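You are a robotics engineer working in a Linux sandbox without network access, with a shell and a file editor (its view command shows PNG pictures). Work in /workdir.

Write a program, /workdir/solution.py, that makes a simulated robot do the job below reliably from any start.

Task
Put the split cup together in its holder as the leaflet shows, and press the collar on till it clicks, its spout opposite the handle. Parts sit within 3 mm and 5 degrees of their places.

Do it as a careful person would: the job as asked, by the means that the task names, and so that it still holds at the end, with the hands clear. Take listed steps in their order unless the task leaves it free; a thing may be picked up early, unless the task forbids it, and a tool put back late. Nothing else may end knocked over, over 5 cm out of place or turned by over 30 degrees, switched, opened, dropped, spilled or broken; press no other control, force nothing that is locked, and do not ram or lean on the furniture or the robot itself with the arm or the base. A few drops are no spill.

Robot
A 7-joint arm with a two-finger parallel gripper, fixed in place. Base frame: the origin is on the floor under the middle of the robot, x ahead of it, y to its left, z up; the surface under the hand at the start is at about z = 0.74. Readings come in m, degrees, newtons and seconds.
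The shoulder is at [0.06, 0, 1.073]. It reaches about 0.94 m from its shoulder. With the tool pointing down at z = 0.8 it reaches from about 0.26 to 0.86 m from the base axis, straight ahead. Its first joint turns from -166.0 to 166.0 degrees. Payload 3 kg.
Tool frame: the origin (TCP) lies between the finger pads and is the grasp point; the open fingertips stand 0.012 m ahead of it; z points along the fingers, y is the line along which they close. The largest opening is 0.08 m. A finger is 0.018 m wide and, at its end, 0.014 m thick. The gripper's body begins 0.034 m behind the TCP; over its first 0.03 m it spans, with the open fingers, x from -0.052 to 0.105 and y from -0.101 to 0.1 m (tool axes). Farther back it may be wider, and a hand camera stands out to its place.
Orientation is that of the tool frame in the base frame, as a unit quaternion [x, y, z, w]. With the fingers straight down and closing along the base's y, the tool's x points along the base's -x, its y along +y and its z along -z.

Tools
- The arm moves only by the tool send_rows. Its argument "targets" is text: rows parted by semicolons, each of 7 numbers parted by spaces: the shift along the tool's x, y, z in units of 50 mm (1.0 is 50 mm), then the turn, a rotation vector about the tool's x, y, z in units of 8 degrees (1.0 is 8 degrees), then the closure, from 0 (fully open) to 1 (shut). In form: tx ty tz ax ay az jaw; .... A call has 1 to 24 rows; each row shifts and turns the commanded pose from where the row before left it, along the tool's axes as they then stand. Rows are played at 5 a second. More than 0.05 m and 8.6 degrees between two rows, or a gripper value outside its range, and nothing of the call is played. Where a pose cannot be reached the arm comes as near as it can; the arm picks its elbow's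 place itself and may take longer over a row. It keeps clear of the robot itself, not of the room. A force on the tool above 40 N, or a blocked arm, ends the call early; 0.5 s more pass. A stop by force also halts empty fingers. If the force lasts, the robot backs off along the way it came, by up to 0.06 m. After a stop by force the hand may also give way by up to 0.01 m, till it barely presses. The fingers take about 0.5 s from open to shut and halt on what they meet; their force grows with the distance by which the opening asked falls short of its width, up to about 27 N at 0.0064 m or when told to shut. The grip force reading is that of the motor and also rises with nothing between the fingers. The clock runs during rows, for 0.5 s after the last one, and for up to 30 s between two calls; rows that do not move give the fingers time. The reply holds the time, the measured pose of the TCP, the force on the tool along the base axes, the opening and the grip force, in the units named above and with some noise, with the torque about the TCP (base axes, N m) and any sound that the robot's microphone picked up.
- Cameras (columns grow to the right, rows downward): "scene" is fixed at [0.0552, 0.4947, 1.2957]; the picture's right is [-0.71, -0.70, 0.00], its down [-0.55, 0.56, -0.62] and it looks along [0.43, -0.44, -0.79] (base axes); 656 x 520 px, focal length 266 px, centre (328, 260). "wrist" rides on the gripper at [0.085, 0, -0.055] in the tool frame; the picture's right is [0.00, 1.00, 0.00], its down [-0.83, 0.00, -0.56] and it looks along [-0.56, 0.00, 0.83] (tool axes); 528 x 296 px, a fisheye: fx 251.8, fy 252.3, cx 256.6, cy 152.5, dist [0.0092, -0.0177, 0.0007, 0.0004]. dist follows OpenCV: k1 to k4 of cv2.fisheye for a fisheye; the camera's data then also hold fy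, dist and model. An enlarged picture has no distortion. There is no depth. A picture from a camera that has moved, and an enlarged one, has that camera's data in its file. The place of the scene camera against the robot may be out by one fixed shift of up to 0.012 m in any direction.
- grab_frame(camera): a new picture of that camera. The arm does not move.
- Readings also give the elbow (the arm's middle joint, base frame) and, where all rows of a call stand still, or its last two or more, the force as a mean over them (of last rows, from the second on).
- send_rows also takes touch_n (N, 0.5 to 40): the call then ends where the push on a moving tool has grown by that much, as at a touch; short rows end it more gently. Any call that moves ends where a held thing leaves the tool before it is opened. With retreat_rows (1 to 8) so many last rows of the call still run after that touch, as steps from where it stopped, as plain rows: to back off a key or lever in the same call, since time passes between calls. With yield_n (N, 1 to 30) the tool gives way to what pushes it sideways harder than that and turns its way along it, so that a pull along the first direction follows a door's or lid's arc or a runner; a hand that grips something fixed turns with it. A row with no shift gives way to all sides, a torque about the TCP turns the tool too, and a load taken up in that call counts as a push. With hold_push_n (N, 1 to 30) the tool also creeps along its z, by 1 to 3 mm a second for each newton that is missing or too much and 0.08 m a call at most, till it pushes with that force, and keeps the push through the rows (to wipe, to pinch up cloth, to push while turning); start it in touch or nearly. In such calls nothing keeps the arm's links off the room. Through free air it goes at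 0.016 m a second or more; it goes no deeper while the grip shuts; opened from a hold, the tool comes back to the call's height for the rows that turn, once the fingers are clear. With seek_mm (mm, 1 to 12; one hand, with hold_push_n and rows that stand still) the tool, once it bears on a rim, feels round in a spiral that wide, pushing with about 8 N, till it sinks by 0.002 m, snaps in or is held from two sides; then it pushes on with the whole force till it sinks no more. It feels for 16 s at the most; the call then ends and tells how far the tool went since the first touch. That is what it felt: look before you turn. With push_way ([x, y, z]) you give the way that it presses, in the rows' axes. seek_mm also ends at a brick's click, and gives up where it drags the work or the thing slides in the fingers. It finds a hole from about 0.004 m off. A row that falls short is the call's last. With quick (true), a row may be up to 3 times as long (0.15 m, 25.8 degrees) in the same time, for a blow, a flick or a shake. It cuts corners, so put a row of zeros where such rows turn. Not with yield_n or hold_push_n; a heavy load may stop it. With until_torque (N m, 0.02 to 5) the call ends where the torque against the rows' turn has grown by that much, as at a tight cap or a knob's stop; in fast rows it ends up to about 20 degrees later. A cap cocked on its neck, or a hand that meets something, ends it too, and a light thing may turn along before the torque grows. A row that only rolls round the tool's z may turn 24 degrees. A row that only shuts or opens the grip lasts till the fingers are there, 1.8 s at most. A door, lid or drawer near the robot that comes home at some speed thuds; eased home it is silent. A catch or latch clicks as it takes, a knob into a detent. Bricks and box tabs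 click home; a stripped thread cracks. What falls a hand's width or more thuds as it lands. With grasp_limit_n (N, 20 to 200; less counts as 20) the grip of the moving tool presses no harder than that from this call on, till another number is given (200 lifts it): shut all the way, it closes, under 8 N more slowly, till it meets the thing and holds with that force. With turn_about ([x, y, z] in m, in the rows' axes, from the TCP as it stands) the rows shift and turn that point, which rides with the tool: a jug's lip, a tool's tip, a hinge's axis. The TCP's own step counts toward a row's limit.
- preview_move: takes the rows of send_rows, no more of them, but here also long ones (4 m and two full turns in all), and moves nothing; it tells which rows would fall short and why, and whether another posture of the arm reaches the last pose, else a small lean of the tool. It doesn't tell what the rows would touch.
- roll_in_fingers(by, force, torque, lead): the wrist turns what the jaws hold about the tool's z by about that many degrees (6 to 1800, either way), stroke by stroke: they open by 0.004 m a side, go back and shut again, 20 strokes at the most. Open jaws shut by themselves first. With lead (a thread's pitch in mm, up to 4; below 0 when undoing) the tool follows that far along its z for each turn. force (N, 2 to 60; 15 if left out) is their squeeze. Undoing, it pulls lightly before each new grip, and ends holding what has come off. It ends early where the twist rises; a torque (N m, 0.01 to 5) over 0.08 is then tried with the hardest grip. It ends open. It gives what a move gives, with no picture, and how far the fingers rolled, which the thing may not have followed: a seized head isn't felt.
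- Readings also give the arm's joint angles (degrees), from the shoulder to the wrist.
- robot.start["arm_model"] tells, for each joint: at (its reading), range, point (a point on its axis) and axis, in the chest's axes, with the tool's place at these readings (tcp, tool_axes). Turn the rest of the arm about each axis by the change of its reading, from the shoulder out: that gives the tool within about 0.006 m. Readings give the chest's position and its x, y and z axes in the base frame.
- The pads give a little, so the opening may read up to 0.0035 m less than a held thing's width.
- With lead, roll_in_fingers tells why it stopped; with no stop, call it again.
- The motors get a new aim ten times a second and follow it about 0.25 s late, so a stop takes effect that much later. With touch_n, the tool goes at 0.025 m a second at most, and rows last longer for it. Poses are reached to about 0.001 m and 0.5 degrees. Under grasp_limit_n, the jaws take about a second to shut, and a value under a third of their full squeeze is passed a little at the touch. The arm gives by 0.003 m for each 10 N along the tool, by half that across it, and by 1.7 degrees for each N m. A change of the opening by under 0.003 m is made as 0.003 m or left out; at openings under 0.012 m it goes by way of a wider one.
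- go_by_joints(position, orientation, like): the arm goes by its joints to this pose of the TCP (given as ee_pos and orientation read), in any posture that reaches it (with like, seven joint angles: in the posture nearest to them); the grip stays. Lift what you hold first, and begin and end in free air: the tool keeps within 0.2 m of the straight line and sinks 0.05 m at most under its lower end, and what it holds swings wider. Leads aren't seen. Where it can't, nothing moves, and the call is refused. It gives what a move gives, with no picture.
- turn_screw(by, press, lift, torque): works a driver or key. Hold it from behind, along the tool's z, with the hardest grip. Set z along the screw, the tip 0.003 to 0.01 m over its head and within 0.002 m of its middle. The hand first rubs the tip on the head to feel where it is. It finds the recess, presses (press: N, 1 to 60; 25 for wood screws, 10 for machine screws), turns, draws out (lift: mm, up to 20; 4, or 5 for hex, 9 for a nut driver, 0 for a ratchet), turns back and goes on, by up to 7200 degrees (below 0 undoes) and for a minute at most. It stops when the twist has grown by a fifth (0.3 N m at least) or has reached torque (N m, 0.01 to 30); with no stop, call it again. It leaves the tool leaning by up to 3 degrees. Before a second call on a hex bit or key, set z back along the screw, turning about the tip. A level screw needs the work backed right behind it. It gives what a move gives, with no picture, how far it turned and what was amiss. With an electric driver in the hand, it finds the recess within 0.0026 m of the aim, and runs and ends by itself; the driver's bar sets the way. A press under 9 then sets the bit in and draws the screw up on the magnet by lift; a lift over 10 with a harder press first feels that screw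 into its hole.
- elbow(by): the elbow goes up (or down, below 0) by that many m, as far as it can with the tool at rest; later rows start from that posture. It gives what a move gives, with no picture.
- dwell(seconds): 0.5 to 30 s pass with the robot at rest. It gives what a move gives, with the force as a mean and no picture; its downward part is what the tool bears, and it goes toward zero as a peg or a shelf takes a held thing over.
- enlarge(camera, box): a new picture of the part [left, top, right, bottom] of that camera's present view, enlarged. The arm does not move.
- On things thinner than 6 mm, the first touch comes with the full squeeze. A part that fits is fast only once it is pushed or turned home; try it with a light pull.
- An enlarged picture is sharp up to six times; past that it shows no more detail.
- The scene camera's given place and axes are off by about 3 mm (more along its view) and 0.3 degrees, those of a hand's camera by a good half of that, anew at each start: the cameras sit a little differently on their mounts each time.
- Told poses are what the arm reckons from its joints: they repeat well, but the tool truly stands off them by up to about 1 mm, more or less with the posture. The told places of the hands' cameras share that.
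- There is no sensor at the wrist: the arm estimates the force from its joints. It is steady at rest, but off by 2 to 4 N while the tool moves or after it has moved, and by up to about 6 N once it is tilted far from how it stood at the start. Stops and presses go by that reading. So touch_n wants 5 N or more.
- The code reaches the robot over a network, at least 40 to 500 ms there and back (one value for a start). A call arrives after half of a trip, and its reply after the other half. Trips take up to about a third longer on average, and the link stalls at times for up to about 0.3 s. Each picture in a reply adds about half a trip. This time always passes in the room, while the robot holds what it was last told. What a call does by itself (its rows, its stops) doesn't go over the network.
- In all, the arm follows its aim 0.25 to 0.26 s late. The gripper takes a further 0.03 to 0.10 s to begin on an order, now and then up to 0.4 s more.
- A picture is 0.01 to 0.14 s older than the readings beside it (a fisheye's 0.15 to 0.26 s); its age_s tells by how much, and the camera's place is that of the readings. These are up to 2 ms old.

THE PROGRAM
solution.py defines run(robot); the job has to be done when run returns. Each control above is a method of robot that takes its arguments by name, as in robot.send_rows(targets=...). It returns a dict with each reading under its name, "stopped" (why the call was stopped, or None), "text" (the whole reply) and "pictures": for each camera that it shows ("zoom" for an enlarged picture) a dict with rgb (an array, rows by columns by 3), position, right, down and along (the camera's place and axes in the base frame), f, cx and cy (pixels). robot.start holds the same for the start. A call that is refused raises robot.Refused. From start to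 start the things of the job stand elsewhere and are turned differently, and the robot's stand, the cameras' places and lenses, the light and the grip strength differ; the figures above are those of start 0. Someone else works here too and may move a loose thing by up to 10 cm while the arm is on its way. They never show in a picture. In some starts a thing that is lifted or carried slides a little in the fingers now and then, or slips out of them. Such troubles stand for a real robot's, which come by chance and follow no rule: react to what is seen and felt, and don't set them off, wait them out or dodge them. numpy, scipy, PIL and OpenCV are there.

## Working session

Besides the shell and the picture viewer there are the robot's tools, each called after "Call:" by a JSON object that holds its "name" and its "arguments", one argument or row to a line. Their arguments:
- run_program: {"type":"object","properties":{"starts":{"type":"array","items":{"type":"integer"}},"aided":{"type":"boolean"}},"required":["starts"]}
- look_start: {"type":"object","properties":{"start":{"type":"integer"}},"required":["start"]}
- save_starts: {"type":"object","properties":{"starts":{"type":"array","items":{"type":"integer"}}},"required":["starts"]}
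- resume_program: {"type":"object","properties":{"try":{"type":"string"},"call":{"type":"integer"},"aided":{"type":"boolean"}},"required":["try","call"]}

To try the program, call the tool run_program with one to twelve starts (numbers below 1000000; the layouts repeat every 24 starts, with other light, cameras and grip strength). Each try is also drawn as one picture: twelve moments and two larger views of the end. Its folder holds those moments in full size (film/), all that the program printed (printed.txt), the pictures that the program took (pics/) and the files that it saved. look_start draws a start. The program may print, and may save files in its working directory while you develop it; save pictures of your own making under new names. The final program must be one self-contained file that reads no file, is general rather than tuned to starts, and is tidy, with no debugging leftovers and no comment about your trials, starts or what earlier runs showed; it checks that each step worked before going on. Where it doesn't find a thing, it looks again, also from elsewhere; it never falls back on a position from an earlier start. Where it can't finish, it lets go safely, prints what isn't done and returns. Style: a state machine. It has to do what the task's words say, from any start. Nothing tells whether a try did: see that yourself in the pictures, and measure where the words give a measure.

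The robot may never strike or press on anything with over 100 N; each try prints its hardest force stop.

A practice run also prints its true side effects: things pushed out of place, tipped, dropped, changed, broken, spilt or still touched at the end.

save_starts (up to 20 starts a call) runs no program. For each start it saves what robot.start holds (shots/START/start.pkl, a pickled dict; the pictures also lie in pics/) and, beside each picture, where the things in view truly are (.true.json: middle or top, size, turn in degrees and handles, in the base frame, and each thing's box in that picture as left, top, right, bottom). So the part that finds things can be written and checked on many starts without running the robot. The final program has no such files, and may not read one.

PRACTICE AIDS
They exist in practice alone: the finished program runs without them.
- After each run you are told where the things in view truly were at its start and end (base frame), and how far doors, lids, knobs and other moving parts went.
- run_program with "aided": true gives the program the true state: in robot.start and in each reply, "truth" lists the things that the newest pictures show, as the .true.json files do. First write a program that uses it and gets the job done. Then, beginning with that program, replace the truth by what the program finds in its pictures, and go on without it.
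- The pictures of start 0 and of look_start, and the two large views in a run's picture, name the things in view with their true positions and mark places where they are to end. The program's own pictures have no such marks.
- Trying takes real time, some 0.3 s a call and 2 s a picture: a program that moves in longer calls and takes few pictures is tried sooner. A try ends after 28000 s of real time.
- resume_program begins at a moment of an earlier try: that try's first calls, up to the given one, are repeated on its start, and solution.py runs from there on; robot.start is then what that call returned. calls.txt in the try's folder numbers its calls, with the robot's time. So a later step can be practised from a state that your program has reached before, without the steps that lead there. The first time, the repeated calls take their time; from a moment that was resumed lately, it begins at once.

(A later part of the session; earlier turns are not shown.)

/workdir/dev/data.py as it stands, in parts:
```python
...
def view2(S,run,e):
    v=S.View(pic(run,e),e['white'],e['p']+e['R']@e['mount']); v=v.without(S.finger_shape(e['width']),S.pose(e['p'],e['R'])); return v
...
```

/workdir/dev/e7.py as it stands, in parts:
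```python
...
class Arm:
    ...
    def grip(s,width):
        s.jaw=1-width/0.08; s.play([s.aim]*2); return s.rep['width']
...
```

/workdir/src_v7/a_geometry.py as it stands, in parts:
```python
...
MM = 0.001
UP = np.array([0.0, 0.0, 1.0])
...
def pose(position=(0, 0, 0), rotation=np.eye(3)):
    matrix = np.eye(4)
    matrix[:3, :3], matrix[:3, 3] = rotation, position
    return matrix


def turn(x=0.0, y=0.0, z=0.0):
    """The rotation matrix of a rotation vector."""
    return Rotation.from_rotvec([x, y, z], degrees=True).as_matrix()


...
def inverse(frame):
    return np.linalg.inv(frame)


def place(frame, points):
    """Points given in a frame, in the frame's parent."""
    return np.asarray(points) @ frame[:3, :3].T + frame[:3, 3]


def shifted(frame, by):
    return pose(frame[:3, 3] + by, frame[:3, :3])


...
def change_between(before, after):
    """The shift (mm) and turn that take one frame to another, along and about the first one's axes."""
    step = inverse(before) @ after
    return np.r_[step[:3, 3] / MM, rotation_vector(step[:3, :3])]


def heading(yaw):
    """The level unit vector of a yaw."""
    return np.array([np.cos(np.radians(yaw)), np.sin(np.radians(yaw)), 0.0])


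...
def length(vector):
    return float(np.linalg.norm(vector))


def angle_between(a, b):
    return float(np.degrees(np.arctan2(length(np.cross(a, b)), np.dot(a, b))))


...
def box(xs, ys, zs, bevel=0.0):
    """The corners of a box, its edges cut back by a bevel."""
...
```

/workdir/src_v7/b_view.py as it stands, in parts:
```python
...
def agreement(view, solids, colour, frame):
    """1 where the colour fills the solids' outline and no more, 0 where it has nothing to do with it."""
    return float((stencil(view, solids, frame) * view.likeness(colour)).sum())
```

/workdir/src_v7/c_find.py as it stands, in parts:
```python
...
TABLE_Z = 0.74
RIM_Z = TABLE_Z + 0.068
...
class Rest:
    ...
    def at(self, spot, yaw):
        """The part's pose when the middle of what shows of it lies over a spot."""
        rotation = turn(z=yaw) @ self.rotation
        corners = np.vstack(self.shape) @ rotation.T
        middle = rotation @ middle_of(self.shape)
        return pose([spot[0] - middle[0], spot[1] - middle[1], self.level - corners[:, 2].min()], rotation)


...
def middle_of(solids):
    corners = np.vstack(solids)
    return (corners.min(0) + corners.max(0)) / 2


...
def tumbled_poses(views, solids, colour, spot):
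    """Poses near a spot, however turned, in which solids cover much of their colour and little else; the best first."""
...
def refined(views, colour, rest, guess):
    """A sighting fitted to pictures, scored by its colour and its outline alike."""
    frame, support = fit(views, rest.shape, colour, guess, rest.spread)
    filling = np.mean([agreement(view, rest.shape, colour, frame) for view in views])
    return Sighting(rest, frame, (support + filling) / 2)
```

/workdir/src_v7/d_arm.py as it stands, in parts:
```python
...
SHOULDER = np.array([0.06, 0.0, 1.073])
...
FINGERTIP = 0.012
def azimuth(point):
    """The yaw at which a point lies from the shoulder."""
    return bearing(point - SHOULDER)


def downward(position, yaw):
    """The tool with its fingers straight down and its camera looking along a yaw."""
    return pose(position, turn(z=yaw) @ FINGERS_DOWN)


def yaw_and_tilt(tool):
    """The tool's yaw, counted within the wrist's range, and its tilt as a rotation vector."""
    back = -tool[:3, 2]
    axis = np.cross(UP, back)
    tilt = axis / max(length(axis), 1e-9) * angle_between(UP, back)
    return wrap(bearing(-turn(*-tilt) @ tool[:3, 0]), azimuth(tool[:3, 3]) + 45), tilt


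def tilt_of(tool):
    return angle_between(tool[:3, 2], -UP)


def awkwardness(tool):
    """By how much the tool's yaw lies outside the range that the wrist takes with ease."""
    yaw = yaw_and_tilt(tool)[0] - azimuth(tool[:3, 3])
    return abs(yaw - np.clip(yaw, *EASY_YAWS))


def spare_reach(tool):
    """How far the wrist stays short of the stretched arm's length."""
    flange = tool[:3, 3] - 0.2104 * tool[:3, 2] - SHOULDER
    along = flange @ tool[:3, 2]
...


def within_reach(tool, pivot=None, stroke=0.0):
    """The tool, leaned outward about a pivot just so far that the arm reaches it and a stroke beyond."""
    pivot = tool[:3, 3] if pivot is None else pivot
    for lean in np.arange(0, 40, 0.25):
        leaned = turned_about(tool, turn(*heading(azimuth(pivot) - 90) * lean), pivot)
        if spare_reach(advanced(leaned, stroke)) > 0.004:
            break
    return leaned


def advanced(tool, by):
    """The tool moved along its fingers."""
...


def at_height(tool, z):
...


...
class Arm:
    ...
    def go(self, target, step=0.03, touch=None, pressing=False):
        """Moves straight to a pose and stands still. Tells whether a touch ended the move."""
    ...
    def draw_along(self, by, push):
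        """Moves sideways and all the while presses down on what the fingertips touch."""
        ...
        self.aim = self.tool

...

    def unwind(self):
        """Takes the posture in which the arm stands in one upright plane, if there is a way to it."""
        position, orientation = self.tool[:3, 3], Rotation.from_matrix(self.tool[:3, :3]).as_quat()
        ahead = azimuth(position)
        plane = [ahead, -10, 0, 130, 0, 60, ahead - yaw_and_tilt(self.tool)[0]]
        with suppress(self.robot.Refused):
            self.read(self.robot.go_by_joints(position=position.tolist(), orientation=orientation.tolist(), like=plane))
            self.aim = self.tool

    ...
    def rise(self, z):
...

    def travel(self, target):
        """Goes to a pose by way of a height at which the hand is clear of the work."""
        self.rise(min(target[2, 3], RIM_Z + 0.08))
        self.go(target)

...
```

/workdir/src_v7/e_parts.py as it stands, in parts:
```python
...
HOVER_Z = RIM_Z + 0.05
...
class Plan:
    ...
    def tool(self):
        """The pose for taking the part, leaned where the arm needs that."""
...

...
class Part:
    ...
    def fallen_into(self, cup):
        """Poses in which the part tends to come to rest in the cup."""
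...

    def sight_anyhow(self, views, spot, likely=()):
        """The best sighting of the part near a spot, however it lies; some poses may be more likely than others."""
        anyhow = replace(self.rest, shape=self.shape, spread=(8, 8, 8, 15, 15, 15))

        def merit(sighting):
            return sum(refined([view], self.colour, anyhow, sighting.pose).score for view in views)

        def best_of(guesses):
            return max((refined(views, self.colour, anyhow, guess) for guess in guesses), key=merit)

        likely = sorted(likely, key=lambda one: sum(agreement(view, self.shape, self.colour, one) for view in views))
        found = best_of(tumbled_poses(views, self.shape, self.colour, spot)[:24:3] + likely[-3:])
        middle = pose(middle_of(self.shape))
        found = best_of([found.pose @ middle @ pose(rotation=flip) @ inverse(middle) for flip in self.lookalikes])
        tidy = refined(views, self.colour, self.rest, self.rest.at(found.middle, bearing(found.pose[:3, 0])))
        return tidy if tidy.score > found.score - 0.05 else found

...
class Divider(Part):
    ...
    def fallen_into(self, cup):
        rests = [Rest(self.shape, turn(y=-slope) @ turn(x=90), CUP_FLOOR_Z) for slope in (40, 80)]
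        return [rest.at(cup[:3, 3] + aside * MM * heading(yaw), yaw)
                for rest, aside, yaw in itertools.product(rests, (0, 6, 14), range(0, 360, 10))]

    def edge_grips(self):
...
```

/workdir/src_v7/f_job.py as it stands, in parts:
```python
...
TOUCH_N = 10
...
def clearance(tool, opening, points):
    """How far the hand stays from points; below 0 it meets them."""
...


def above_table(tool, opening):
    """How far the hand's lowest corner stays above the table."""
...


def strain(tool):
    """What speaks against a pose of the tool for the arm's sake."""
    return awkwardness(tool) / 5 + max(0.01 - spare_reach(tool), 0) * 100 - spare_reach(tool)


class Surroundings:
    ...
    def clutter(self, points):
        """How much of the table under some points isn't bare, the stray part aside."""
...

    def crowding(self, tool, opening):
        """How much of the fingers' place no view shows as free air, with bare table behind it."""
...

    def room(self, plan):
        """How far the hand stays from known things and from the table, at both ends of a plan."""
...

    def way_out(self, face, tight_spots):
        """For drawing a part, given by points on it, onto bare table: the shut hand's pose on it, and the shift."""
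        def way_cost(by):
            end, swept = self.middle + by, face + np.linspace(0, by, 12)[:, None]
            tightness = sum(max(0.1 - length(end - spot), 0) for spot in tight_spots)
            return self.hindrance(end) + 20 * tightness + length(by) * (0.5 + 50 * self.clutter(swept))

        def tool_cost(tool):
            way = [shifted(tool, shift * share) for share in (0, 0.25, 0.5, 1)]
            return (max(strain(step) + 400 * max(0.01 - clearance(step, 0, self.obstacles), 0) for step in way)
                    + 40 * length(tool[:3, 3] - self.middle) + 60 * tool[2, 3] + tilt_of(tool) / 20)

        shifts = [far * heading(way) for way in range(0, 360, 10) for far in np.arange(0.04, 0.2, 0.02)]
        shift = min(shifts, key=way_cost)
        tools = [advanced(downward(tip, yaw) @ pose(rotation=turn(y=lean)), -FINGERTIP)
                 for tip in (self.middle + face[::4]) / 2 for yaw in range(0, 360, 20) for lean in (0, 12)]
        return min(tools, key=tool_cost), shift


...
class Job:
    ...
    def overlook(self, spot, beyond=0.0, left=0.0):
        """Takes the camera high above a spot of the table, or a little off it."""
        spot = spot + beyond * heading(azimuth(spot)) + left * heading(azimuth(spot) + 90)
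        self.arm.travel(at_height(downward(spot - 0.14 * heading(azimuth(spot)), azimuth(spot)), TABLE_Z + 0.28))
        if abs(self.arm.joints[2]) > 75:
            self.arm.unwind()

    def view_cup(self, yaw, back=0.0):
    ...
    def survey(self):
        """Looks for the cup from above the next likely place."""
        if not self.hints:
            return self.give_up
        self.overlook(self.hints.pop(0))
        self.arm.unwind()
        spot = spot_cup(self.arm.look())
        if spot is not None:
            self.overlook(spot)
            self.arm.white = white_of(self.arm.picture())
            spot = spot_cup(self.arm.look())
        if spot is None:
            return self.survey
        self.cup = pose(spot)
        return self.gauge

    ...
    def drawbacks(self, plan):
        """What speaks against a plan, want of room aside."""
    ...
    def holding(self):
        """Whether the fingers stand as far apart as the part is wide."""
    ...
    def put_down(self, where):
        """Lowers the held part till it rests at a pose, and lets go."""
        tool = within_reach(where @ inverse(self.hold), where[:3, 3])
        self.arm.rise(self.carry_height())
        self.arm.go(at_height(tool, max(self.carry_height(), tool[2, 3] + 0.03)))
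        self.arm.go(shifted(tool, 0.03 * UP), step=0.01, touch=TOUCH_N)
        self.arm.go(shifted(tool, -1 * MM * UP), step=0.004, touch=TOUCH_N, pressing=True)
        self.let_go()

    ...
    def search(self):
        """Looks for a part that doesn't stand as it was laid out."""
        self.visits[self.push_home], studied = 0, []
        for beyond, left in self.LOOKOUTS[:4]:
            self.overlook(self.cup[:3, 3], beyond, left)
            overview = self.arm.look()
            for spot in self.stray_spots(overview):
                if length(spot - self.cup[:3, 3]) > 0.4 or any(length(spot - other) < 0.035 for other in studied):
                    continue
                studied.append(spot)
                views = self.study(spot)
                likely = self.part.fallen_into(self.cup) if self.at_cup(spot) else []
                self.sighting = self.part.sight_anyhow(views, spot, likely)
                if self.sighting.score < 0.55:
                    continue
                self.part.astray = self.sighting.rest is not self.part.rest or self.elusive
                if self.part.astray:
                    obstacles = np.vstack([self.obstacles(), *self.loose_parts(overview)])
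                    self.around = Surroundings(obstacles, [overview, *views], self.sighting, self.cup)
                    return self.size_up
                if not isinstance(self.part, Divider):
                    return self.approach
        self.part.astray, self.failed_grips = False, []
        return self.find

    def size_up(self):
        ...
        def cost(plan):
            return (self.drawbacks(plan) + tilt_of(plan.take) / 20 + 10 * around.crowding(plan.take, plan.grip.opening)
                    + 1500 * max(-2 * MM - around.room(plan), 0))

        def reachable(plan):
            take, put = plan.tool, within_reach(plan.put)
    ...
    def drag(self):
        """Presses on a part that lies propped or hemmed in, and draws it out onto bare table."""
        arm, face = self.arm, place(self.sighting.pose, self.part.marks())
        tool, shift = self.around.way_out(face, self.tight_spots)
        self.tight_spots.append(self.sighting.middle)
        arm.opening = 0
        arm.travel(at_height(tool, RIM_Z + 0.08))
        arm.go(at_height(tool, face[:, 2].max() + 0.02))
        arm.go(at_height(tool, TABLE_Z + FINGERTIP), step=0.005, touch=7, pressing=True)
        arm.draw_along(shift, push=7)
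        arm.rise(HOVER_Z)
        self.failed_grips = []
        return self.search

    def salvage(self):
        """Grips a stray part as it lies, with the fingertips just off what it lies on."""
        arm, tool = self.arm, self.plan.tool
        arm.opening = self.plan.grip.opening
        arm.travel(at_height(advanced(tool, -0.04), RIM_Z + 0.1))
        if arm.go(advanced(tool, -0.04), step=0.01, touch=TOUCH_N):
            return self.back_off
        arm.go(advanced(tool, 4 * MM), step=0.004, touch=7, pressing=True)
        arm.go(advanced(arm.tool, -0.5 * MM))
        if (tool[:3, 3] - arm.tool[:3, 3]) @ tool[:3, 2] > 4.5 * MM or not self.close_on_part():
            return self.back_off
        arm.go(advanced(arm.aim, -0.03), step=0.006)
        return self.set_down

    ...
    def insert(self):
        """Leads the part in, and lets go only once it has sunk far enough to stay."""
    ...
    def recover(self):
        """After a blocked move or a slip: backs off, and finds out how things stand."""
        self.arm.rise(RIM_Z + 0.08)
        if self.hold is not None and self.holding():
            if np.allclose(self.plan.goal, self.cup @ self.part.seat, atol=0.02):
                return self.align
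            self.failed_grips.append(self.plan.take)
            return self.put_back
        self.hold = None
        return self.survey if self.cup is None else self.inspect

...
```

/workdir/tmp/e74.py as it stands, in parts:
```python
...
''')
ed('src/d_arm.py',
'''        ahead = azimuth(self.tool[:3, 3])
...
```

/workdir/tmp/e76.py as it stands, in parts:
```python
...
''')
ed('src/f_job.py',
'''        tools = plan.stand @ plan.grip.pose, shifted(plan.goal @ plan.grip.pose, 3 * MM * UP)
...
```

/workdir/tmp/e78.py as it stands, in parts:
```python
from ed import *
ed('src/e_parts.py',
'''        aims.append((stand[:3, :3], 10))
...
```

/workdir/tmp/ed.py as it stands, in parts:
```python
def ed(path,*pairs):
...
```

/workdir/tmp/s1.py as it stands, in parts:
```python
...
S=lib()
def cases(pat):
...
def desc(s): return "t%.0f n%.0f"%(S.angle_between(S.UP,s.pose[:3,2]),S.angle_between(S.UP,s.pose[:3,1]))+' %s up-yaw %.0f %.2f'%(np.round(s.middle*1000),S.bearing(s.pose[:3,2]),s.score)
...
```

```bash
cd /workdir/tmp && cat > e79.py <<'E'
from ed import ed
ed('src/d_arm.py',
'''def within_reach(tool, pivot=None, stroke=0.0):''',
'''def wrist_bend(tool):
    """The angle between forearm and fingers with the elbow up. Where there is none left, the arm twists itself."""
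    outward = heading(azimuth(tool[:3, 3]))
    wrist = tool[:3, 3] - 0.2104 * tool[:3, 2] - 0.088 * outward - SHOULDER
    fold = np.arccos(min((0.393 ** 2 + length(wrist) ** 2 - 0.327 ** 2) / (2 * 0.393 * length(wrist)), 1))
    return angle_between(wrist, -UP) - 12 - np.degrees(fold + np.arctan2(tool[:3, 2] @ outward, -tool[2, 2]))


def within_reach(tool, pivot=None, stroke=0.0):''',
'''    def unwind(self):
        """Takes the posture in which the arm stands in one upright plane, if there is a way to it."""
        position, orientation = self.tool[:3, 3], Rotation.from_matrix(self.tool[:3, :3]).as_quat()
        ahead = azimuth(position)
        plane = [ahead, -10, 0, 130, 0, 60, ahead - yaw_and_tilt(self.tool)[0]]
''',
'''    def unwind(self, target):
        """Takes the posture in which the arm stands in one upright plane at a pose, if there is a way to it."""
        position, orientation = target[:3, 3], Rotation.from_matrix(target[:3, :3]).as_quat()
        ahead = azimuth(position)
        plane = [ahead, -10, 0, 130, 0, 60, ahead - yaw_and_tilt(target)[0]]
''',
'''    def travel(self, target):''',
'''    def get_clear(self, z):
        """Rises to a height, by the joints if the arm has come up against the robot's own body."""
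        try:
            self.rise(z)
        except Mishap:
            self.unwind(downward((*self.tool[:2, 3], z + 0.05), yaw_and_tilt(self.tool)[0]))

    def travel(self, target):''')
ed('src/f_job.py',
'''    return awkwardness(tool) / 5 + max(0.01 - spare_reach(tool), 0) * 100 - spare_reach(tool)
''',
'''    spare = spare_reach(tool)
    return awkwardness(tool) / 5 + max(15 - wrist_bend(tool), 0) / 5 + max(0.01 - spare, 0) * 100 - spare
''',
'''        if abs(self.arm.joints[2]) > 75:
            self.arm.unwind()
''','''        if abs(self.arm.joints[2]) > 75:
            self.arm.unwind(self.arm.tool)
''',
'''        self.overlook(self.hints.pop(0))
        self.arm.unwind()
''','''        self.overlook(self.hints.pop(0))
        self.arm.unwind(self.arm.tool)
''',
'''        self.arm.rise(RIM_Z + 0.08)
        if self.hold is not None and self.holding():''',
'''        self.arm.get_clear(RIM_Z + 0.08)
        if self.hold is not None and self.holding():''',
# drag
'''    def way_out(self, face, tight_spots):''','''    def way_out(self, face, tight_spots, failed):''',
'''            way = [shifted(tool, shift * share) for share in (0, 0.25, 0.5, 1)]
            return (max(strain(step) + 400 * max(0.01 - clearance(step, 0, self.obstacles), 0) for step in way)
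                    + 40 * length(tool[:3, 3] - self.middle) + 60 * tool[2, 3] + tilt_of(tool) / 20)
''',
'''            way = [shifted(tool, shift * share) for share in (0, 0.25, 0.5, 1)]
            fingertips = place(tool, box(range(-10, 11, 5), range(-15, 16, 5), (12,)))
            return (max(strain(step) + 400 * max(0.01 - clearance(step, 0, self.obstacles), 0) for step in way)
                    + 40 * length(tool[:3, 3] - self.middle) + 60 * tool[2, 3] + tilt_of(tool) / 20
                    + 4 * self.clutter(fingertips) + sum(length(change_between(tool, bad)) < 25 for bad in failed))
''',
'''        tool, shift = self.around.way_out(face, self.tight_spots)
        self.tight_spots.append(self.sighting.middle)
        arm.opening = 0
        arm.travel(at_height(tool, RIM_Z + 0.08))
        arm.go(at_height(tool, face[:, 2].max() + 0.02))
        arm.go(at_height(tool, TABLE_Z + FINGERTIP), step=0.005, touch=7, pressing=True)
        arm.draw_along(shift, push=7)
        arm.rise(HOVER_Z)
        self.failed_grips = []
        return self.search
''',
'''        tool, shift = self.around.way_out(face, self.tight_spots, self.failed_grips)
        arm.opening, top = 0, face[:, 2].max()
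        arm.travel(at_height(tool, RIM_Z + 0.08))
        if not arm.go(at_height(tool, top + 0.025), step=0.005, touch=TOUCH_N):
            arm.go(at_height(tool, TABLE_Z + FINGERTIP), step=0.003, touch=7, pressing=True)
        if TABLE_Z + above_table(arm.tool, 0) > top + 4 * MM:
            # The hand bears on something else, which must not be drawn away.
            self.failed_grips.append(tool)
        else:
            arm.draw_along(shift, push=7)
            self.tight_spots.append(self.sighting.middle)
            self.failed_grips = []
        arm.rise(HOVER_Z)
        return self.search
''',
'''        if arm.go(advanced(tool, -0.04), step=0.01, touch=TOUCH_N):
            return self.back_off
        arm.go(advanced(tool, 4 * MM), step=0.004, touch=7, pressing=True)
''','''        if arm.go(advanced(tool, -0.04), step=0.01, touch=TOUCH_N):
            return self.back_off
        arm.go(advanced(tool, 4 * MM), step=0.0022, touch=7, pressing=True)
''',
'''        self.arm.go(shifted(tool, -1 * MM * UP), step=0.004, touch=TOUCH_N, pressing=True)''',
'''        self.arm.go(shifted(tool, -1 * MM * UP), step=0.002, touch=TOUCH_N, pressing=True)''',
'''                if self.sighting.score < 0.55:
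                    continue
''','''                if self.sighting.score < (0.47 if likely else 0.55):
                    continue
''')
ed('src/e_parts.py',
'''        return [rest.at(cup[:3, 3] + aside * MM * heading(yaw), yaw)
                for rest, aside, yaw in itertools.product(rests, (0, 6, 14), range(0, 360, 10))]
''',
'''        aslant = [rest.at(cup[:3, 3] + aside * MM * heading(yaw), yaw)
                  for rest, aside, yaw in itertools.product(rests, (0, 6, 14), range(0, 360, 10))]
        wedges = np.random.default_rng(0).uniform((-20, -38, -20, -20, -25, 0), (20, 38, 20, 20, 25, 180), (1200, 6))
        centred = pose(-middle_of(self.shape))
        return aslant + [cup @ pose(np.array(middle) * MM, turn(z=yaw) @ turn(x=lean) @ turn(y=roll)) @ centred
                         for *middle, yaw, lean, roll in wedges]
''',
'''[:24:3] + likely[-3:])''','''[:24:3] + likely[-8:])''')
E
python3 e79.py && cd .. && dev/build.sh && cat tmp/s1.py | head -40
```

```text
1747 solution.py
import sys,glob,time,pickle; sys.path.insert(0,'dev')
from data import *
S=lib()
def cases(pat):
    for run in sorted(glob.glob('runs/'+pat)):
        L=load(run); i=0
        while i<len(L):
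            if L[i]['tag'].startswith('search') and L[i]['cam']=='zoom':
                es=L[i:i+3]; i+=3
                yaw=[S.yaw_and_tilt(S.pose(e['p'],e['R']))[0] for e in es]
                sp=np.mean([e['p']+.02*S.heading(y) for e,y in zip(es,yaw)],0)
                sp[2]=S.RIM_Z if np.linalg.norm((sp-es[0]['cup'][:3,3])[:2])<.06 else S.BLOCK_Z
                part=[p for p in S.parts_in_order() if p.name==es[0]['tag'][7:]][0]
                yield run,es,sp,part
            else: i+=1
def desc(s): return "t%.0f n%.0f"%(S.angle_between(S.UP,s.pose[:3,2]),S.angle_between(S.UP,s.pose[:3,1]))+' %s up-yaw %.0f %.2f'%(np.round(s.middle*1000),S.bearing(s.pose[:3,2]),s.score)
if __name__=='__main__':
  for run,es,sp,part in cases(sys.argv[1]):
    V=[view2(S,run,e) for e in es]; t=time.time()
    s=part.sight_anyhow(V,sp)
    anyhow=S.replace(part.rest,shape=part.shape,spread=(8,8,8,15,15,15))
    fl=S.refined(V,part.colour,anyhow,S.turned_about(s.pose,s.pose[:3,:3]@part.lookalikes[1]@s.pose[:3,:3].T,s.middle))
    print(run[5:],es[0]['n'],part.name,desc(s),'| flip %.2f'%fl.score,'%.1fs'%(time.time()-t),flush=True)
```

```bash
cd /workdir/tmp && python3 - <<'E'
from ed import ed
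ed('src/f_job.py',
'''    spare = spare_reach(tool)
    return awkwardness(tool) / 5 + max(15 - wrist_bend(tool), 0) / 5 + max(0.01 - spare, 0) * 100 - spare
''','''    return awkwardness(tool) / 5 + max(0.01 - spare_reach(tool), 0) * 100 - spare_reach(tool)
''',
'''            return (self.drawbacks(plan) + tilt_of(plan.take) / 20 + 10 * around.crowding(plan.take, plan.grip.opening)
                    + 1500 * max(-2 * MM - around.room(plan), 0))
''','''            return (self.drawbacks(plan) + tilt_of(plan.take) / 20 + 10 * around.crowding(plan.take, plan.grip.opening)
                    + 1500 * max(-2 * MM - around.room(plan), 0)
                    + sum(max(10 - wrist_bend(tool), 0) for tool in (plan.take, plan.put)) / 5)
''')
E
cd .. && dev/build.sh && cat tmp/s17.py && (time python3 tmp/s17.py back,side-,onT,onleg) 2>&1 | tail -40
python3 - <<'E'
import sys; sys.path.insert(0,'tmp')
from s1 import *
run,es,sp,part=next(cases('076_start33'))
V=[view2(S,run,e) for e in es]; cup=es[0]['cup']; sp=cup[:3,3]-.01*S.UP
t=time.time(); s=part.sight_anyhow(V,sp,part.fallen_into(cup)); print(desc(s),time.time()-t)
E
```

```text
1747 solution.py
# multi-step: does the planner bring the handle onto its feet from each rest?
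import sys; sys.path.insert(0,'tmp')
from s16 import *
def chain(a):
    k,(r,az),yaw=a; n=RESTS[k][0]
    R=S.Rotation.align_vectors([[0,0,-1]],[n])[0].as_matrix()
    spot=S.SHOULDER*(1,1,0)+r*S.heading(az)+S.UP*.758; cup=S.pose(spot+.2*S.heading(az+90)+.05*S.UP)
    stand=S.Rest(H.shape,R,S.TABLE_Z).at(spot,yaw); out='%-6s r%.2f yaw%3d'%(name(-n),r,yaw)
    for i in range(5):
        j=job(cup,dict(p=spot+.15*S.UP,R=S.downward((0,0,0),az+100)[:3,:3])); j.around=A=Bare(j.obstacles()); A.bare_spot=lambda:spot
        j.sighting=S.Sighting(S.replace(H.rest),stand,1)
        nxt=j.size_up(); p=j.plan; up=settle(p.goal[:3,:3])
        out+=' | %s %s w%.0f t%.0f/%.0f rm%.1f st%.1f up%.0f'%(nxt.__name__[:4],name(up),p.grip.width*1000,S.tilt_of(p.take),S.tilt_of(p.put),A.room(p)*1000,S.strain(p.take),S.angle_between(S.UP,p.goal[:3,2]))
        if name(up)=='FEET' or nxt.__name__=='drag': break
        fix=S.Rotation.align_vectors([[0,0,1]],[p.goal[:3,:3]@up])[0].as_matrix()
        stand=S.Rest(H.shape,fix@p.goal[:3,:3],S.TABLE_Z).at(spot,0)
    return out
if __name__=='__main__':
    jobs=[(k,ra,y) for k in range(len(RESTS)) if name(-RESTS[k][0]) in sys.argv[1].split(',') for ra in ((.45,30),(.72,0)) for y in range(0,360,40)]
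    with Pool() as P: print('\n'.join(P.map(chain,jobs)))
onleg  r0.45 yaw  0 | salv FEET w14 t22/42 rm7.6 st-0.3 up25
onleg  r0.45 yaw 40 | salv FEET w14 t45/20 rm6.9 st-0.2 up25
onleg  r0.45 yaw 80 | salv FEET w14 t45/20 rm1.2 st-0.2 up25
onleg  r0.45 yaw120 | salv FEET w14 t45/20 rm6.9 st-0.3 up25
onleg  r0.45 yaw160 | salv FEET w14 t22/42 rm7.6 st-0.4 up25
onleg  r0.45 yaw200 | salv FEET w14 t22/42 rm7.6 st-0.4 up25
onleg  r0.45 yaw240 | salv FEET w14 t22/42 rm7.6 st-0.4 up25
onleg  r0.45 yaw280 | salv FEET w14 t22/42 rm7.6 st-0.4 up25
onleg  r0.45 yaw320 | salv FEET w14 t22/42 rm7.6 st-0.3 up25
onleg  r0.72 yaw  0 | salv FEET w14 t22/42 rm7.6 st2.9 up25
onleg  r0.72 yaw 40 | drag FEET w14 t22/42 rm-3.9 st0.6 up25
onleg  r0.72 yaw 80 | salv FEET w14 t45/20 rm6.9 st-0.0 up25
onleg  r0.72 yaw120 | salv FEET w14 t22/42 rm7.6 st-0.1 up25
onleg  r0.72 yaw160 | salv FEET w14 t22/42 rm7.6 st-0.1 up25
onleg  r0.72 yaw200 | salv FEET w14 t22/42 rm7.6 st-0.1 up25
onleg  r0.72 yaw240 | salv FEET w14 t22/42 rm7.6 st-0.1 up25
onleg  r0.72 yaw280 | salv FEET w14 t22/42 rm7.6 st-0.1 up25
onleg  r0.72 yaw320 | salv FEET w14 t22/42 rm7.6 st0.4 up25
side-  r0.45 yaw  0 | salv FEET w46 t45/33 rm-3.1 st-0.2 up12
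side-  r0.45 yaw 40 | salv side- w46 t2/0 rm3.1 st-0.3 up90 | salv FEET w46 t23/55 rm-0.5 st-0.3 up12
side-  r0.45 yaw 80 | salv side- w32 t2/0 rm4.6 st-0.3 up90 | salv FEET w46 t45/33 rm-3.1 st-0.2 up12
side-  r0.45 yaw120 | salv side- w32 t2/0 rm4.6 st-0.3 up90 | salv FEET w46 t45/33 rm-3.1 st-0.2 up12
side-  r0.45 yaw160 | salv side- w32 t2/0 rm4.6 st-0.3 up90 | salv FEET w46 t45/33 rm-3.1 st-0.2 up12
side-  r0.45 yaw200 | salv FEET w46 t23/55 rm-0.5 st-0.4 up12
side-  r0.45 yaw240 | salv FEET w46 t23/55 rm-0.5 st-0.3 up12
side-  r0.45 yaw280 | salv FEET w46 t23/55 rm-0.5 st-0.3 up12
side-  r0.45 yaw320 | salv FEET w46 t45/33 rm-3.1 st-0.2 up12
side-  r0.72 yaw  0 | salv FEET w46 t23/55 rm-0.5 st-0.1 up12
side-  r0.72 yaw 40 | salv FEET w46 t23/55 rm-0.5 st-0.1 up12
side-  r0.72 yaw 80 | salv FEET w46 t23/55 rm-0.5 st-0.1 up12
side-  r0.72 yaw120 | salv FEET w46 t23/55 rm-0.5 st-0.1 up12
side-  r0.72 yaw160 | salv FEET w46 t23/55 rm-0.5 st-0.1 up12
side-  r0.72 yaw200 | salv FEET w46 t23/55 rm-0.5 st-0.0 up12
side-  r0.72 yaw240 | salv FEET w46 t23/55 rm-0.5 st0.9 up12
side-  r0.72 yaw280 | salv side- w32 t2/0 rm3.6 st-0.1 up90 | salv FEET w46 t23/55 rm-0.5 st-0.1 up12
side-  r0.72 yaw320 | salv side- w32 t2/0 rm4.6 st-0.1 up90 | salv FEET w46 t23/55 rm-0.5 st-0.1 up12

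real	1m26.726s
user	2m49.930s
sys	0m0.036s
t142 n73 [645. 430. 817.] up-yaw -30 0.35 6.849777936935425
```

```bash
cd /workdir && python3 - <<'E'
import sys; sys.path.insert(0,'tmp')
from s1 import *
for run,es,sp,part in list(cases('076_start33'))[:3]:
    V=[view2(S,run,e) for e in es]; cup=es[0]['cup']; sp=cup[:3,3]-.01*S.UP
    anyhow=S.replace(part.rest,shape=part.shape,spread=(8,8,8,15,15,15))
    t=time.time(); L=part.fallen_into(cup); sc=[sum(S.agreement(v,part.shape,part.colour,f) for v in V) for f in L]
    o=np.argsort(sc)[::-1][:14]; print(time.time()-t)
    for i in o:
        s=S.refined(V,part.colour,anyhow,L[i]); s2=S.refined(V,part.colour,anyhow,s.pose)
        print(i,round(sc[i],2),desc(s),'|',desc(s2),'merit %.2f'%sum(S.refined([v],part.colour,anyhow,s.pose).score for v in V), np.round(S.place(S.inverse(cup),s.middle)*1000))
E
grep -h "truly, at the end" -r runs/076_start33/ 2>/dev/null | head -2 | cut -c1-600
```

```text
4.234592437744141
1113 1.17 t106 n74 [638. 436. 815.] up-yaw -53 0.30 | t126 n73 [638. 436. 816.] up-yaw -46 0.38 merit 1.59 [-11.  23.   7.]
224 1.11 t21 n74 [639. 436. 817.] up-yaw -106 0.30 | t21 n74 [639. 436. 818.] up-yaw -104 0.30 merit 1.15 [-10.  24.   9.]
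477 1.06 t116 n67 [645. 430. 826.] up-yaw -36 0.30 | t117 n67 [642. 431. 832.] up-yaw -36 0.34 merit 1.62 [-2. 24. 18.]
1357 1.02 t134 n71 [638. 437. 813.] up-yaw -32 0.43 | t134 n68 [640. 438. 814.] up-yaw -32 0.48 merit 1.85 [-12.  24.   5.]
700 0.99 t144 n74 [644. 429. 819.] up-yaw -28 0.34 | t142 n73 [645. 430. 817.] up-yaw -30 0.35 merit 1.90 [-2. 22. 11.]
575 0.9 t50 n66 [646. 431. 815.] up-yaw -76 0.49 | t52 n66 [645. 432. 814.] up-yaw -75 0.52 merit 1.77 [-2. 25.  7.]
703 0.86 t27 n71 [642. 431. 831.] up-yaw -93 0.32 | t32 n70 [643. 430. 827.] up-yaw -88 0.31 merit 1.41 [-5. 22. 23.]
1394 0.78 t137 n72 [638. 436. 813.] up-yaw -39 0.42 | t134 n69 [640. 438. 814.] up-yaw -32 0.48 merit 1.85 [-12.  23.   5.]
1083 0.78 t135 n72 [635. 436. 813.] up-yaw -45 0.30 | t137 n73 [638. 436. 813.] up-yaw -40 0.42 merit 1.75 [-13.  21.   5.]
1153 0.76 t114 n73 [644. 425. 813.] up-yaw -49 0.30 | t117 n73 [645. 425. 813.] up-yaw -48 0.33 merit 1.47 [ 1. 20.  5.]
519 0.76 t29 n68 [632. 442. 810.] up-yaw -107 0.21 | t25 n68 [632. 443. 809.] up-yaw -117 0.20 merit 1.12 [-20.  23.   2.]
378 0.74 t163 n80 [649. 425. 813.] up-yaw -14 0.22 | t163 n80 [649. 425. 813.] up-yaw -15 0.22 merit 1.43 [ 5. 23.  5.]
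899 0.73 t48 n106 [640. 428. 813.] up-yaw -24 0.21 | t47 n100 [639. 428. 812.] up-yaw -30 0.21 merit 0.88 [-4. 18.  5.]
1200 0.71 t159 n102 [640. 439. 801.] up-yaw -80 0.24 | t159 n102 [641. 438. 801.] up-yaw -78 0.25 merit 1.24 [-12.  26.  -7.]
4.536582946777344
1413 1.36 t46 n93 [655. 435. 813.] up-yaw -51 0.52 | t46 n93 [654. 435. 814.] up-yaw -51 0.53 merit 1.79 [ 4. 33.  5.]
1199 1.31 t115 n89 [660. 431. 810.] up-yaw -59 0.43 | t117 n90 [659. 432. 812.] up-yaw -59 0.42 merit 1.57 [10. 34.  2.]
508 1.27 t136 n88 [653. 443. 813.] up-yaw -57 0.48 | t135 n89 [654. 442. 811.] up-yaw -57 0.50 merit 1.96 [-3. 38.  5.]
442 1.23 t141 n88 [644. 429. 815.] up-yaw -41 0.41 | t138 n88 [644. 429. 813.] up-yaw -41 0.41 merit 1.63 [-1. 21.  7.]
883 1.22 t15 n105 [647. 436. 829.] up-yaw 53 0.35 | t14 n104 [647. 435. 833.] up-yaw 58 0.40 merit 1.31 [-3. 29. 21.]
1223 1.22 t43 n96 [653. 433. 816.] up-yaw -49 0.43 | t46 n95 [653. 434. 813.] up-yaw -51 0.47 merit 1.77 [ 4. 31.  8.]
1240 1.18 t18 n108 [658. 428. 811.] up-yaw 37 0.29 | t19 n108 [657. 429. 811.] up-yaw 60 0.29 merit 0.99 [11. 30.  3.]
1087 1.18 t67 n101 [645. 438. 829.] up-yaw -44 0.30 | t67 n99 [645. 438. 828.] up-yaw -46 0.29 merit 1.12 [-6. 29. 21.]
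911 1.17 t148 n122 [658. 436. 829.] up-yaw -129 0.32 | t141 n129 [660. 438. 827.] up-yaw -130 0.31 merit 0.95 [ 6. 36. 21.]
795 1.16 t152 n103 [654. 433. 814.] up-yaw -78 0.36 | t151 n103 [653. 434. 813.] up-yaw -77 0.35 merit 1.47 [ 5. 31.  6.]
825 1.11 t88 n89 [643. 437. 816.] up-yaw -32 0.31 | t88 n89 [643. 437. 816.] up-yaw -32 0.31 merit 1.42 [-7. 27.  8.]
274 1.09 t131 n93 [654. 434. 824.] up-yaw -58 0.39 | t134 n93 [654. 434. 822.] up-yaw -58 0.41 merit 1.48 [ 4. 32. 16.]
1044 1.05 t171 n98 [652. 438. 812.] up-yaw 176 0.31 | t164 n98 [653. 436. 809.] up-yaw 153 0.32 merit 1.58 [-0. 33.  4.]
890 1.04 t93 n89 [645. 432. 835.] up-yaw -36 0.29 | t96 n89 [645. 432. 835.] up-yaw -36 0.30 merit 1.24 [-2. 25. 27.]
5.19793963432312
378 1.45 t160 n84 [647. 427. 823.] up-yaw -25 0.45 | t160 n84 [647. 427. 823.] up-yaw -26 0.44 merit 1.55 [ 3. 22. 15.]
962 1.37 t135 n84 [642. 433. 815.] up-yaw -34 0.42 | t135 n84 [642. 433. 815.] up-yaw -34 0.42 merit 1.54 [-4. 23.  7.]
442 1.33 t135 n89 [641. 431. 816.] up-yaw -42 0.38 | t135 n89 [641. 431. 816.] up-yaw -42 0.38 merit 1.56 [-4. 21.  8.]
682 1.28 t45 n99 [651. 433. 814.] up-yaw -40 0.34 | t46 n98 [652. 433. 815.] up-yaw -45 0.38 merit 1.32 [ 2. 29.  6.]
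703 1.26 t17 n75 [645. 435. 826.] up-yaw -105 0.29 | t24 n70 [646. 437. 832.] up-yaw -101 0.33 merit 1.11 [-3. 27. 18.]
795 1.21 t148 n105 [652. 434. 811.] up-yaw -79 0.38 | t146 n104 [652. 434. 814.] up-yaw -75 0.38 merit 1.34 [ 3. 30.  3.]
1414 1.2 t151 n79 [654. 433. 816.] up-yaw -38 0.29 | t146 n78 [653. 434. 814.] up-yaw -39 0.30 merit 1.33 [ 4. 31.  8.]
798 1.19 t131 n81 [643. 435. 816.] up-yaw -24 0.32 | t135 n84 [642. 433. 815.] up-yaw -34 0.42 merit 1.63 [-6. 25.  8.]
501 1.18 t178 n88 [649. 435. 817.] up-yaw 39 0.27 | t177 n90 [648. 435. 818.] up-yaw 121 0.30 merit 1.00 [-0. 29.  9.]
903 1.18 t160 n83 [651. 425. 812.] up-yaw -22 0.37 | t160 n83 [651. 425. 812.] up-yaw -22 0.37 merit 1.52 [ 7. 23.  4.]
632 1.17 t34 n71 [639. 426. 810.] up-yaw -88 0.22 | t31 n73 [640. 426. 810.] up-yaw -84 0.22 merit 1.18 [-2. 16.  2.]
655 1.14 t165 n76 [651. 441. 821.] up-yaw 25 0.28 | t165 n76 [654. 437. 818.] up-yaw 18 0.32 merit 1.16 [-3. 35. 13.]
825 1.14 t90 n96 [638. 440. 814.] up-yaw -43 0.24 | t91 n96 [639. 439. 814.] up-yaw -43 0.24 merit 0.86 [-11.  26.   6.]
222 1.13 t52 n93 [649. 438. 824.] up-yaw -48 0.37 | t47 n94 [653. 435. 816.] up-yaw -50 0.38 merit 1.28 [-2. 31. 16.]
```

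```bash
cd /workdir && cat > tmp/s22.py <<'E'
import sys; sys.path.insert(0,'tmp')
from s1 import *
from multiprocessing import Pool
C=[c for p in ('06[0-9]_*','07[0-6]_*','05[3-9]_*') for c in cases(p) if len(c[1])==3]
def one(i):
    run,es,sp,part=C[i]
    try: V=[view2(S,run,e) for e in es]
    except Exception as e: return None
    cup=es[0]['cup']; incup=np.linalg.norm((sp-cup[:3,3])[:2])<.053
    if incup: sp=cup[:3,3]-.01*S.UP
    anyhow=S.replace(part.rest,shape=part.shape,spread=(8,8,8,15,15,15))
    L=part.fallen_into(cup) if incup else []
    L=sorted(L,key=lambda f:sum(S.agreement(v,part.shape,part.colour,f) for v in V))[-8:]
    G=[S.refined(V,part.colour,anyhow,g) for g in S.tumbled_poses(V,part.shape,part.colour,sp)[:24:3]+L]
    m=lambda s:sum(S.refined([v],part.colour,anyhow,s.pose).score for v in V)
    out=[]
    M=[m(s) for s in G]; mid=S.pose(S.middle_of(part.shape))
    for w in (0,3):
        f=G[int(np.argmax([a+w*s.score for a,s in zip(M,G)]))]
        H=[S.refined(V,part.colour,anyhow,f.pose@mid@S.pose(rotation=fl)@S.inverse(mid)) for fl in part.lookalikes[:2]]
        out.append(max(H,key=lambda s:m(s)+w*s.score))
    d=S.change_between(out[0].pose,out[1].pose)
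    dm=np.linalg.norm(out[0].middle-out[1].middle)*1000
    if dm>1.5 or np.linalg.norm(d[3:])>4: return '%s %d %s cup%d: %s | %s'%(run[5:],es[0]['n'],part.name,incup,desc(out[0]),desc(out[1]))
    return ''
if __name__=='__main__':
    print(len(C))
    with Pool() as P: R=P.map(one,range(len(C)),1)
    print(sum(r=='' for r in R),'same'); print('\n'.join(r for r in R if r))
E
nproc; time python3 tmp/s22.py
```

```text
2Traceback (most recent call last):
  File "/workdir/tmp/s22.py", line 4, in <module>
    C=[c for p in ('06[0-9]_*','07[0-6]_*','05[3-9]_*') for c in cases(p) if len(c[1])==3]
                                                                 ~~~~~^^^
  File "/workdir/tmp/s1.py", line 6, in cases
    L=load(run); i=0
  File "/workdir/dev/logs.py", line 12, in load
    L=pickle.load(open(run+'/log.pkl','rb'))
                  ~~~~^^^^^^^^^^^^^^^^^^^^^
FileNotFoundError: [Errno 2] No such file or directory: 'runs/064_start181/log.pkl'

real	0m0.436s
user	0m0.575s
sys	0m0.054s
```

```bash
cd /workdir && sed -i "s|^C=.*|import os\nC=[c for d in sorted(glob.glob('runs/0[567][0-9]_*')) if os.path.exists(d+'/log.pkl') and int(d[5:8])>=53 for c in cases(d[5:]) if len(c[1])==3 and all(e['cam']=='zoom' for e in c[1])]|" tmp/s22.py && time timeout 570 python3 tmp/s22.py
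```

```text
281
202 same
054_start14 104 medium divider cup1: t90 n78 [525. 369. 795.] up-yaw 136 0.60 | t90 n102 [525. 369. 795.] up-yaw -44 0.64
054_start14 129 medium divider cup1: t40 n79 [518. 358. 800.] up-yaw -28 0.44 | t10 n100 [510. 359. 779.] up-yaw 56 0.49
054_start15 154 short divider cup1: t177 n93 [579. 435. 789.] up-yaw 164 0.70 | t3 n93 [579. 435. 789.] up-yaw 0 0.72
054_start15 181 short divider cup0: t92 n2 [405. 451. 741.] up-yaw -37 0.89 | t92 n178 [405. 451. 741.] up-yaw -37 0.89
054_start15 255 short divider cup0: t91 n177 [451. 423. 742.] up-yaw -41 0.88 | t91 n3 [451. 423. 742.] up-yaw -41 0.88
054_start16 131 short divider cup0: t90 n179 [825.  99. 763.] up-yaw -5 0.87 | t90 n1 [825.  99. 763.] up-yaw -5 0.87
054_start20 43 long divider cup1: t84 n83 [185. 686. 802.] up-yaw -56 0.42 | t90 n86 [177. 686. 799.] up-yaw -50 0.55
054_start20 87 long divider cup1: t84 n49 [151. 673. 782.] up-yaw -49 0.51 | t90 n139 [151. 680. 783.] up-yaw -48 0.66
054_start20 118 long divider cup1: t84 n49 [150. 673. 781.] up-yaw -50 0.52 | t90 n42 [151. 680. 783.] up-yaw -48 0.65
054_start20 150 long divider cup1: t84 n132 [151. 674. 782.] up-yaw -50 0.52 | t90 n41 [151. 680. 783.] up-yaw -48 0.68
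054_start20 179 long divider cup1: t83 n131 [151. 673. 782.] up-yaw -50 0.51 | t90 n41 [151. 680. 783.] up-yaw -48 0.67
054_start20 242 long divider cup1: t130 n94 [157. 688. 827.] up-yaw 4 0.33 | t85 n89 [163. 688. 821.] up-yaw 179 0.41
054_start20 275 long divider cup0: t79 n89 [333. 679. 829.] up-yaw 166 0.44 | t96 n91 [332. 679. 836.] up-yaw -15 0.47
054_start20 285 long divider cup0: t90 n90 [156. 532. 819.] up-yaw 169 0.25 | t90 n90 [156. 537. 836.] up-yaw -177 0.41
054_start21 238 short divider cup0: t88 n177 [514. 612. 741.] up-yaw -43 0.87 | t87 n3 [514. 612. 741.] up-yaw -43 0.86
055_start0 199 long divider cup0: t91 n179 [437. 555. 741.] up-yaw 46 0.92 | t91 n1 [437. 555. 741.] up-yaw 46 0.92
055_start0 233 long divider cup0: t93 n3 [437. 555. 741.] up-yaw 46 0.88 | t92 n178 [437. 555. 741.] up-yaw 46 0.90
055_start0 250 long divider cup0: t90 n180 [373. 630. 741.] up-yaw 46 0.93 | t90 n0 [373. 630. 741.] up-yaw 46 0.93
055_start2 176 long divider cup0: t87 n3 [589. 538. 740.] up-yaw 168 0.90 | t87 n177 [589. 538. 740.] up-yaw 168 0.90
055_start20 121 long divider cup1: t90 n180 [162. 674. 809.] up-yaw 134 0.93 | t90 n0 [162. 674. 809.] up-yaw 134 0.93
055_start23 164 short divider cup0: t28 n62 [140. 621. 791.] up-yaw 32 0.41 | t10 n80 [146. 627. 788.] up-yaw 25 0.74
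055_start23 221 short divider cup1: t39 n128 [135. 625. 795.] up-yaw 16 0.35 | t12 n102 [146. 626. 788.] up-yaw 23 0.75
055_start23 290 short divider cup1: t49 n41 [134. 622. 794.] up-yaw 19 0.32 | t13 n103 [147. 625. 788.] up-yaw 19 0.72
055_start23 298 short divider cup0: t30 n120 [139. 623. 791.] up-yaw 19 0.49 | t13 n77 [147. 626. 788.] up-yaw 19 0.77
055_start3 253 long divider cup0: t89 n1 [577. 569. 741.] up-yaw -123 0.92 | t89 n179 [577. 569. 741.] up-yaw -123 0.92
055_start3 288 long divider cup0: t87 n177 [539. 576. 741.] up-yaw -123 0.92 | t87 n3 [539. 576. 741.] up-yaw -123 0.92
055_start3 308 long divider cup0: t86 n4 [521. 545. 742.] up-yaw -120 0.86 | t86 n176 [521. 545. 742.] up-yaw -121 0.85
055_start3 325 long divider cup0: t87 n177 [541. 580. 741.] up-yaw -121 0.91 | t87 n3 [541. 580. 741.] up-yaw -121 0.90
055_start3 379 long divider cup0: t87 n177 [579. 569. 740.] up-yaw -120 0.93 | t87 n3 [579. 569. 740.] up-yaw -120 0.93
056_start3 234 medium divider cup1: t162 n88 [580. 417. 787.] up-yaw -37 0.48 | t159 n87 [577. 419. 796.] up-yaw -35 0.52
056_start3 245 medium divider cup0: t98 n11 [295. 612. 743.] up-yaw -50 0.11 | t52 n141 [319. 635. 753.] up-yaw -54 0.09
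056_start3 341 medium divider cup1: t69 n87 [577. 420. 774.] up-yaw 138 0.53 | t110 n87 [575. 422. 775.] up-yaw -43 0.56
056_start3 376 medium divider cup1: t161 n87 [565. 432. 786.] up-yaw 128 0.48 | t161 n87 [577. 419. 796.] up-yaw -36 0.54
056_start3 456 medium divider cup0: t90 n6 [295. 612. 746.] up-yaw -50 0.11 | t137 n55 [294. 631. 761.] up-yaw 165 0.10
056_start3 515 medium divider cup1: t160 n87 [577. 419. 797.] up-yaw -36 0.51 | t19 n87 [578. 418. 795.] up-yaw 145 0.52
056_start3 549 medium divider cup1: t145 n87 [581. 416. 795.] up-yaw -40 0.47 | t158 n93 [568. 428. 799.] up-yaw 130 0.51
056_start3 560 medium divider cup0: t97 n18 [268. 645. 753.] up-yaw 130 0.10 | t97 n170 [295. 612. 743.] up-yaw -50 0.11
056_start3 618 medium divider cup1: t179 n90 [575. 421. 778.] up-yaw 125 0.50 | t161 n87 [577. 419. 796.] up-yaw -36 0.53
056_start3 720 medium divider cup1: t178 n92 [576. 421. 778.] up-yaw 64 0.51 | t161 n88 [577. 419. 797.] up-yaw -38 0.53
057_start23 173 short divider cup1: t173 n83 [149. 625. 789.] up-yaw -157 0.72 | t7 n83 [149. 625. 788.] up-yaw 23 0.76
057_start23 191 short divider cup1: t173 n97 [149. 625. 788.] up-yaw -154 0.71 | t7 n97 [149. 625. 788.] up-yaw 26 0.75
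057_start23 230 short divider cup1: t173 n83 [149. 625. 789.] up-yaw -157 0.71 | t7 n83 [149. 625. 788.] up-yaw 24 0.75
057_start23 248 short divider cup1: t174 n96 [149. 624. 789.] up-yaw -156 0.73 | t6 n96 [149. 625. 788.] up-yaw 26 0.75
057_start23 267 short divider cup1: t174 n84 [148. 625. 789.] up-yaw -157 0.71 | t6 n96 [148. 625. 789.] up-yaw 23 0.74
057_start23 285 short divider cup1: t174 n84 [149. 624. 788.] up-yaw -154 0.70 | t6 n84 [148. 625. 788.] up-yaw 27 0.73
057_start23 304 short divider cup1: t174 n84 [149. 625. 788.] up-yaw -155 0.70 | t6 n84 [149. 625. 788.] up-yaw 26 0.73
057_start23 323 short divider cup1: t174 n96 [148. 625. 788.] up-yaw -158 0.71 | t6 n96 [148. 625. 788.] up-yaw 22 0.74
057_start23 341 short divider cup1: t142 n128 [135. 621. 794.] up-yaw -156 0.36 | t7 n97 [149. 624. 788.] up-yaw 22 0.70
057_start23 348 short divider cup0: t35 n125 [137. 620. 793.] up-yaw 24 0.39 | t7 n97 [149. 625. 788.] up-yaw 23 0.76
057_start23 404 short divider cup1: t173 n83 [149. 625. 788.] up-yaw -156 0.69 | t7 n83 [149. 625. 788.] up-yaw 28 0.72
057_start23 422 short divider cup1: t38 n128 [136. 619. 794.] up-yaw 24 0.35 | t7 n97 [149. 625. 788.] up-yaw 26 0.74
057_start3 191 long divider cup0: t97 n21 [489. 624. 760.] up-yaw 140 0.89 | t97 n159 [489. 624. 760.] up-yaw 140 0.89
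057_start3 301 long divider cup0: t93 n177 [479. 507. 741.] up-yaw 138 0.88 | t93 n3 [479. 507. 741.] up-yaw 138 0.88
058_start23 159 short divider cup1: t173 n83 [149. 624. 788.] up-yaw -154 0.71 | t7 n83 [149. 625. 788.] up-yaw 25 0.73
058_start23 177 short divider cup0: t91 n23 [121. 691. 754.] up-yaw 90 0.85 | t91 n157 [121. 691. 754.] up-yaw 90 0.85
060_start174 192 medium divider cup0: t91 n1 [500. 412. 741.] up-yaw -43 0.91 | t91 n179 [500. 412. 741.] up-yaw -43 0.91
060_start174 211 medium divider cup0: t92 n2 [501. 412. 741.] up-yaw -43 0.91 | t92 n178 [501. 412. 741.] up-yaw -43 0.91
060_start174 228 medium divider cup0: t89 n179 [514. 378. 741.] up-yaw 137 0.91 | t91 n179 [514. 378. 741.] up-yaw -43 0.94
066_start346 42 long divider cup1: t90 n103 [265. 717. 801.] up-yaw -15 0.38 | t90 n91 [268. 727. 799.] up-yaw -16 0.53
066_start346 323 long divider cup0: t90 n0 [336. 575. 740.] up-yaw -58 0.97 | t90 n180 [336. 575. 740.] up-yaw -58 0.97
074_start10 175 short divider cup0: t99 n171 [160. 700. 745.] up-yaw -177 0.75 | t81 n171 [159. 700. 744.] up-yaw 3 0.78
074_start10 285 short divider cup0: t92 n178 [291. 574. 740.] up-yaw 12 0.91 | t92 n2 [291. 574. 740.] up-yaw 12 0.91
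074_start10 303 short divider cup0: t93 n177 [368. 576. 740.] up-yaw 12 0.89 | t93 n3 [368. 576. 740.] up-yaw 12 0.89
074_start10 335 short divider cup0: t93 n3 [466. 558. 741.] up-yaw 12 0.91 | t93 n177 [466. 558. 741.] up-yaw 12 0.91
076_start24 105 medium divider cup0: t178 n88 [334. 482. 774.] up-yaw -133 0.58 | t178 n92 [334. 482. 774.] up-yaw -133 0.58
076_start26 130 short divider cup0: t86 n176 [761. 541. 743.] up-yaw -150 0.82 | t86 n4 [761. 541. 743.] up-yaw -150 0.82
076_start26 207 short divider cup0: t86 n176 [761. 542. 742.] up-yaw -150 0.85 | t86 n4 [761. 542. 742.] up-yaw -150 0.85
076_start26 227 short divider cup0: t86 n176 [761. 542. 742.] up-yaw -150 0.85 | t86 n4 [761. 542. 742.] up-yaw -150 0.84
076_start26 317 short divider cup0: t87 n3 [761. 541. 742.] up-yaw -150 0.86 | t87 n177 [761. 541. 742.] up-yaw -150 0.86
076_start26 463 short divider cup0: t86 n4 [761. 542. 743.] up-yaw -150 0.84 | t86 n176 [761. 542. 743.] up-yaw -150 0.84
076_start27 99 medium divider cup1: t144 n96 [546. 408. 813.] up-yaw 132 0.68 | t36 n96 [546. 408. 813.] up-yaw -48 0.72
076_start27 129 medium divider cup0: t89 n179 [409. 406. 740.] up-yaw -93 0.92 | t89 n1 [409. 406. 740.] up-yaw -93 0.92
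076_start33 127 short divider cup1: t142 n73 [645. 430. 817.] up-yaw -30 0.35 | t52 n66 [645. 432. 814.] up-yaw -75 0.52
076_start33 258 short divider cup1: t132 n88 [653. 433. 815.] up-yaw 125 0.65 | t48 n92 [653. 433. 815.] up-yaw -55 0.66
076_start38 161 short divider cup1: t91 n71 [549. 396. 790.] up-yaw 134 0.21 | t127 n81 [554. 395. 808.] up-yaw -39 0.39
076_start38 189 short divider cup0: t91 n3 [466. 205. 741.] up-yaw -64 0.90 | t91 n177 [466. 205. 741.] up-yaw -64 0.91
076_start38 206 short divider cup0: t90 n177 [466. 205. 742.] up-yaw -64 0.84 | t90 n3 [466. 205. 742.] up-yaw -64 0.84
076_start42 72 medium divider cup1: t91 n1 [591. 399. 809.] up-yaw 29 0.92 | t91 n179 [591. 399. 809.] up-yaw 29 0.92
076_start45 157 short divider cup0: t91 n170 [419. 481. 741.] up-yaw 46 0.66 | t88 n177 [416. 484. 741.] up-yaw -136 0.74
real	9m28.207s
user	18m19.117s
sys	0m19.728s
```

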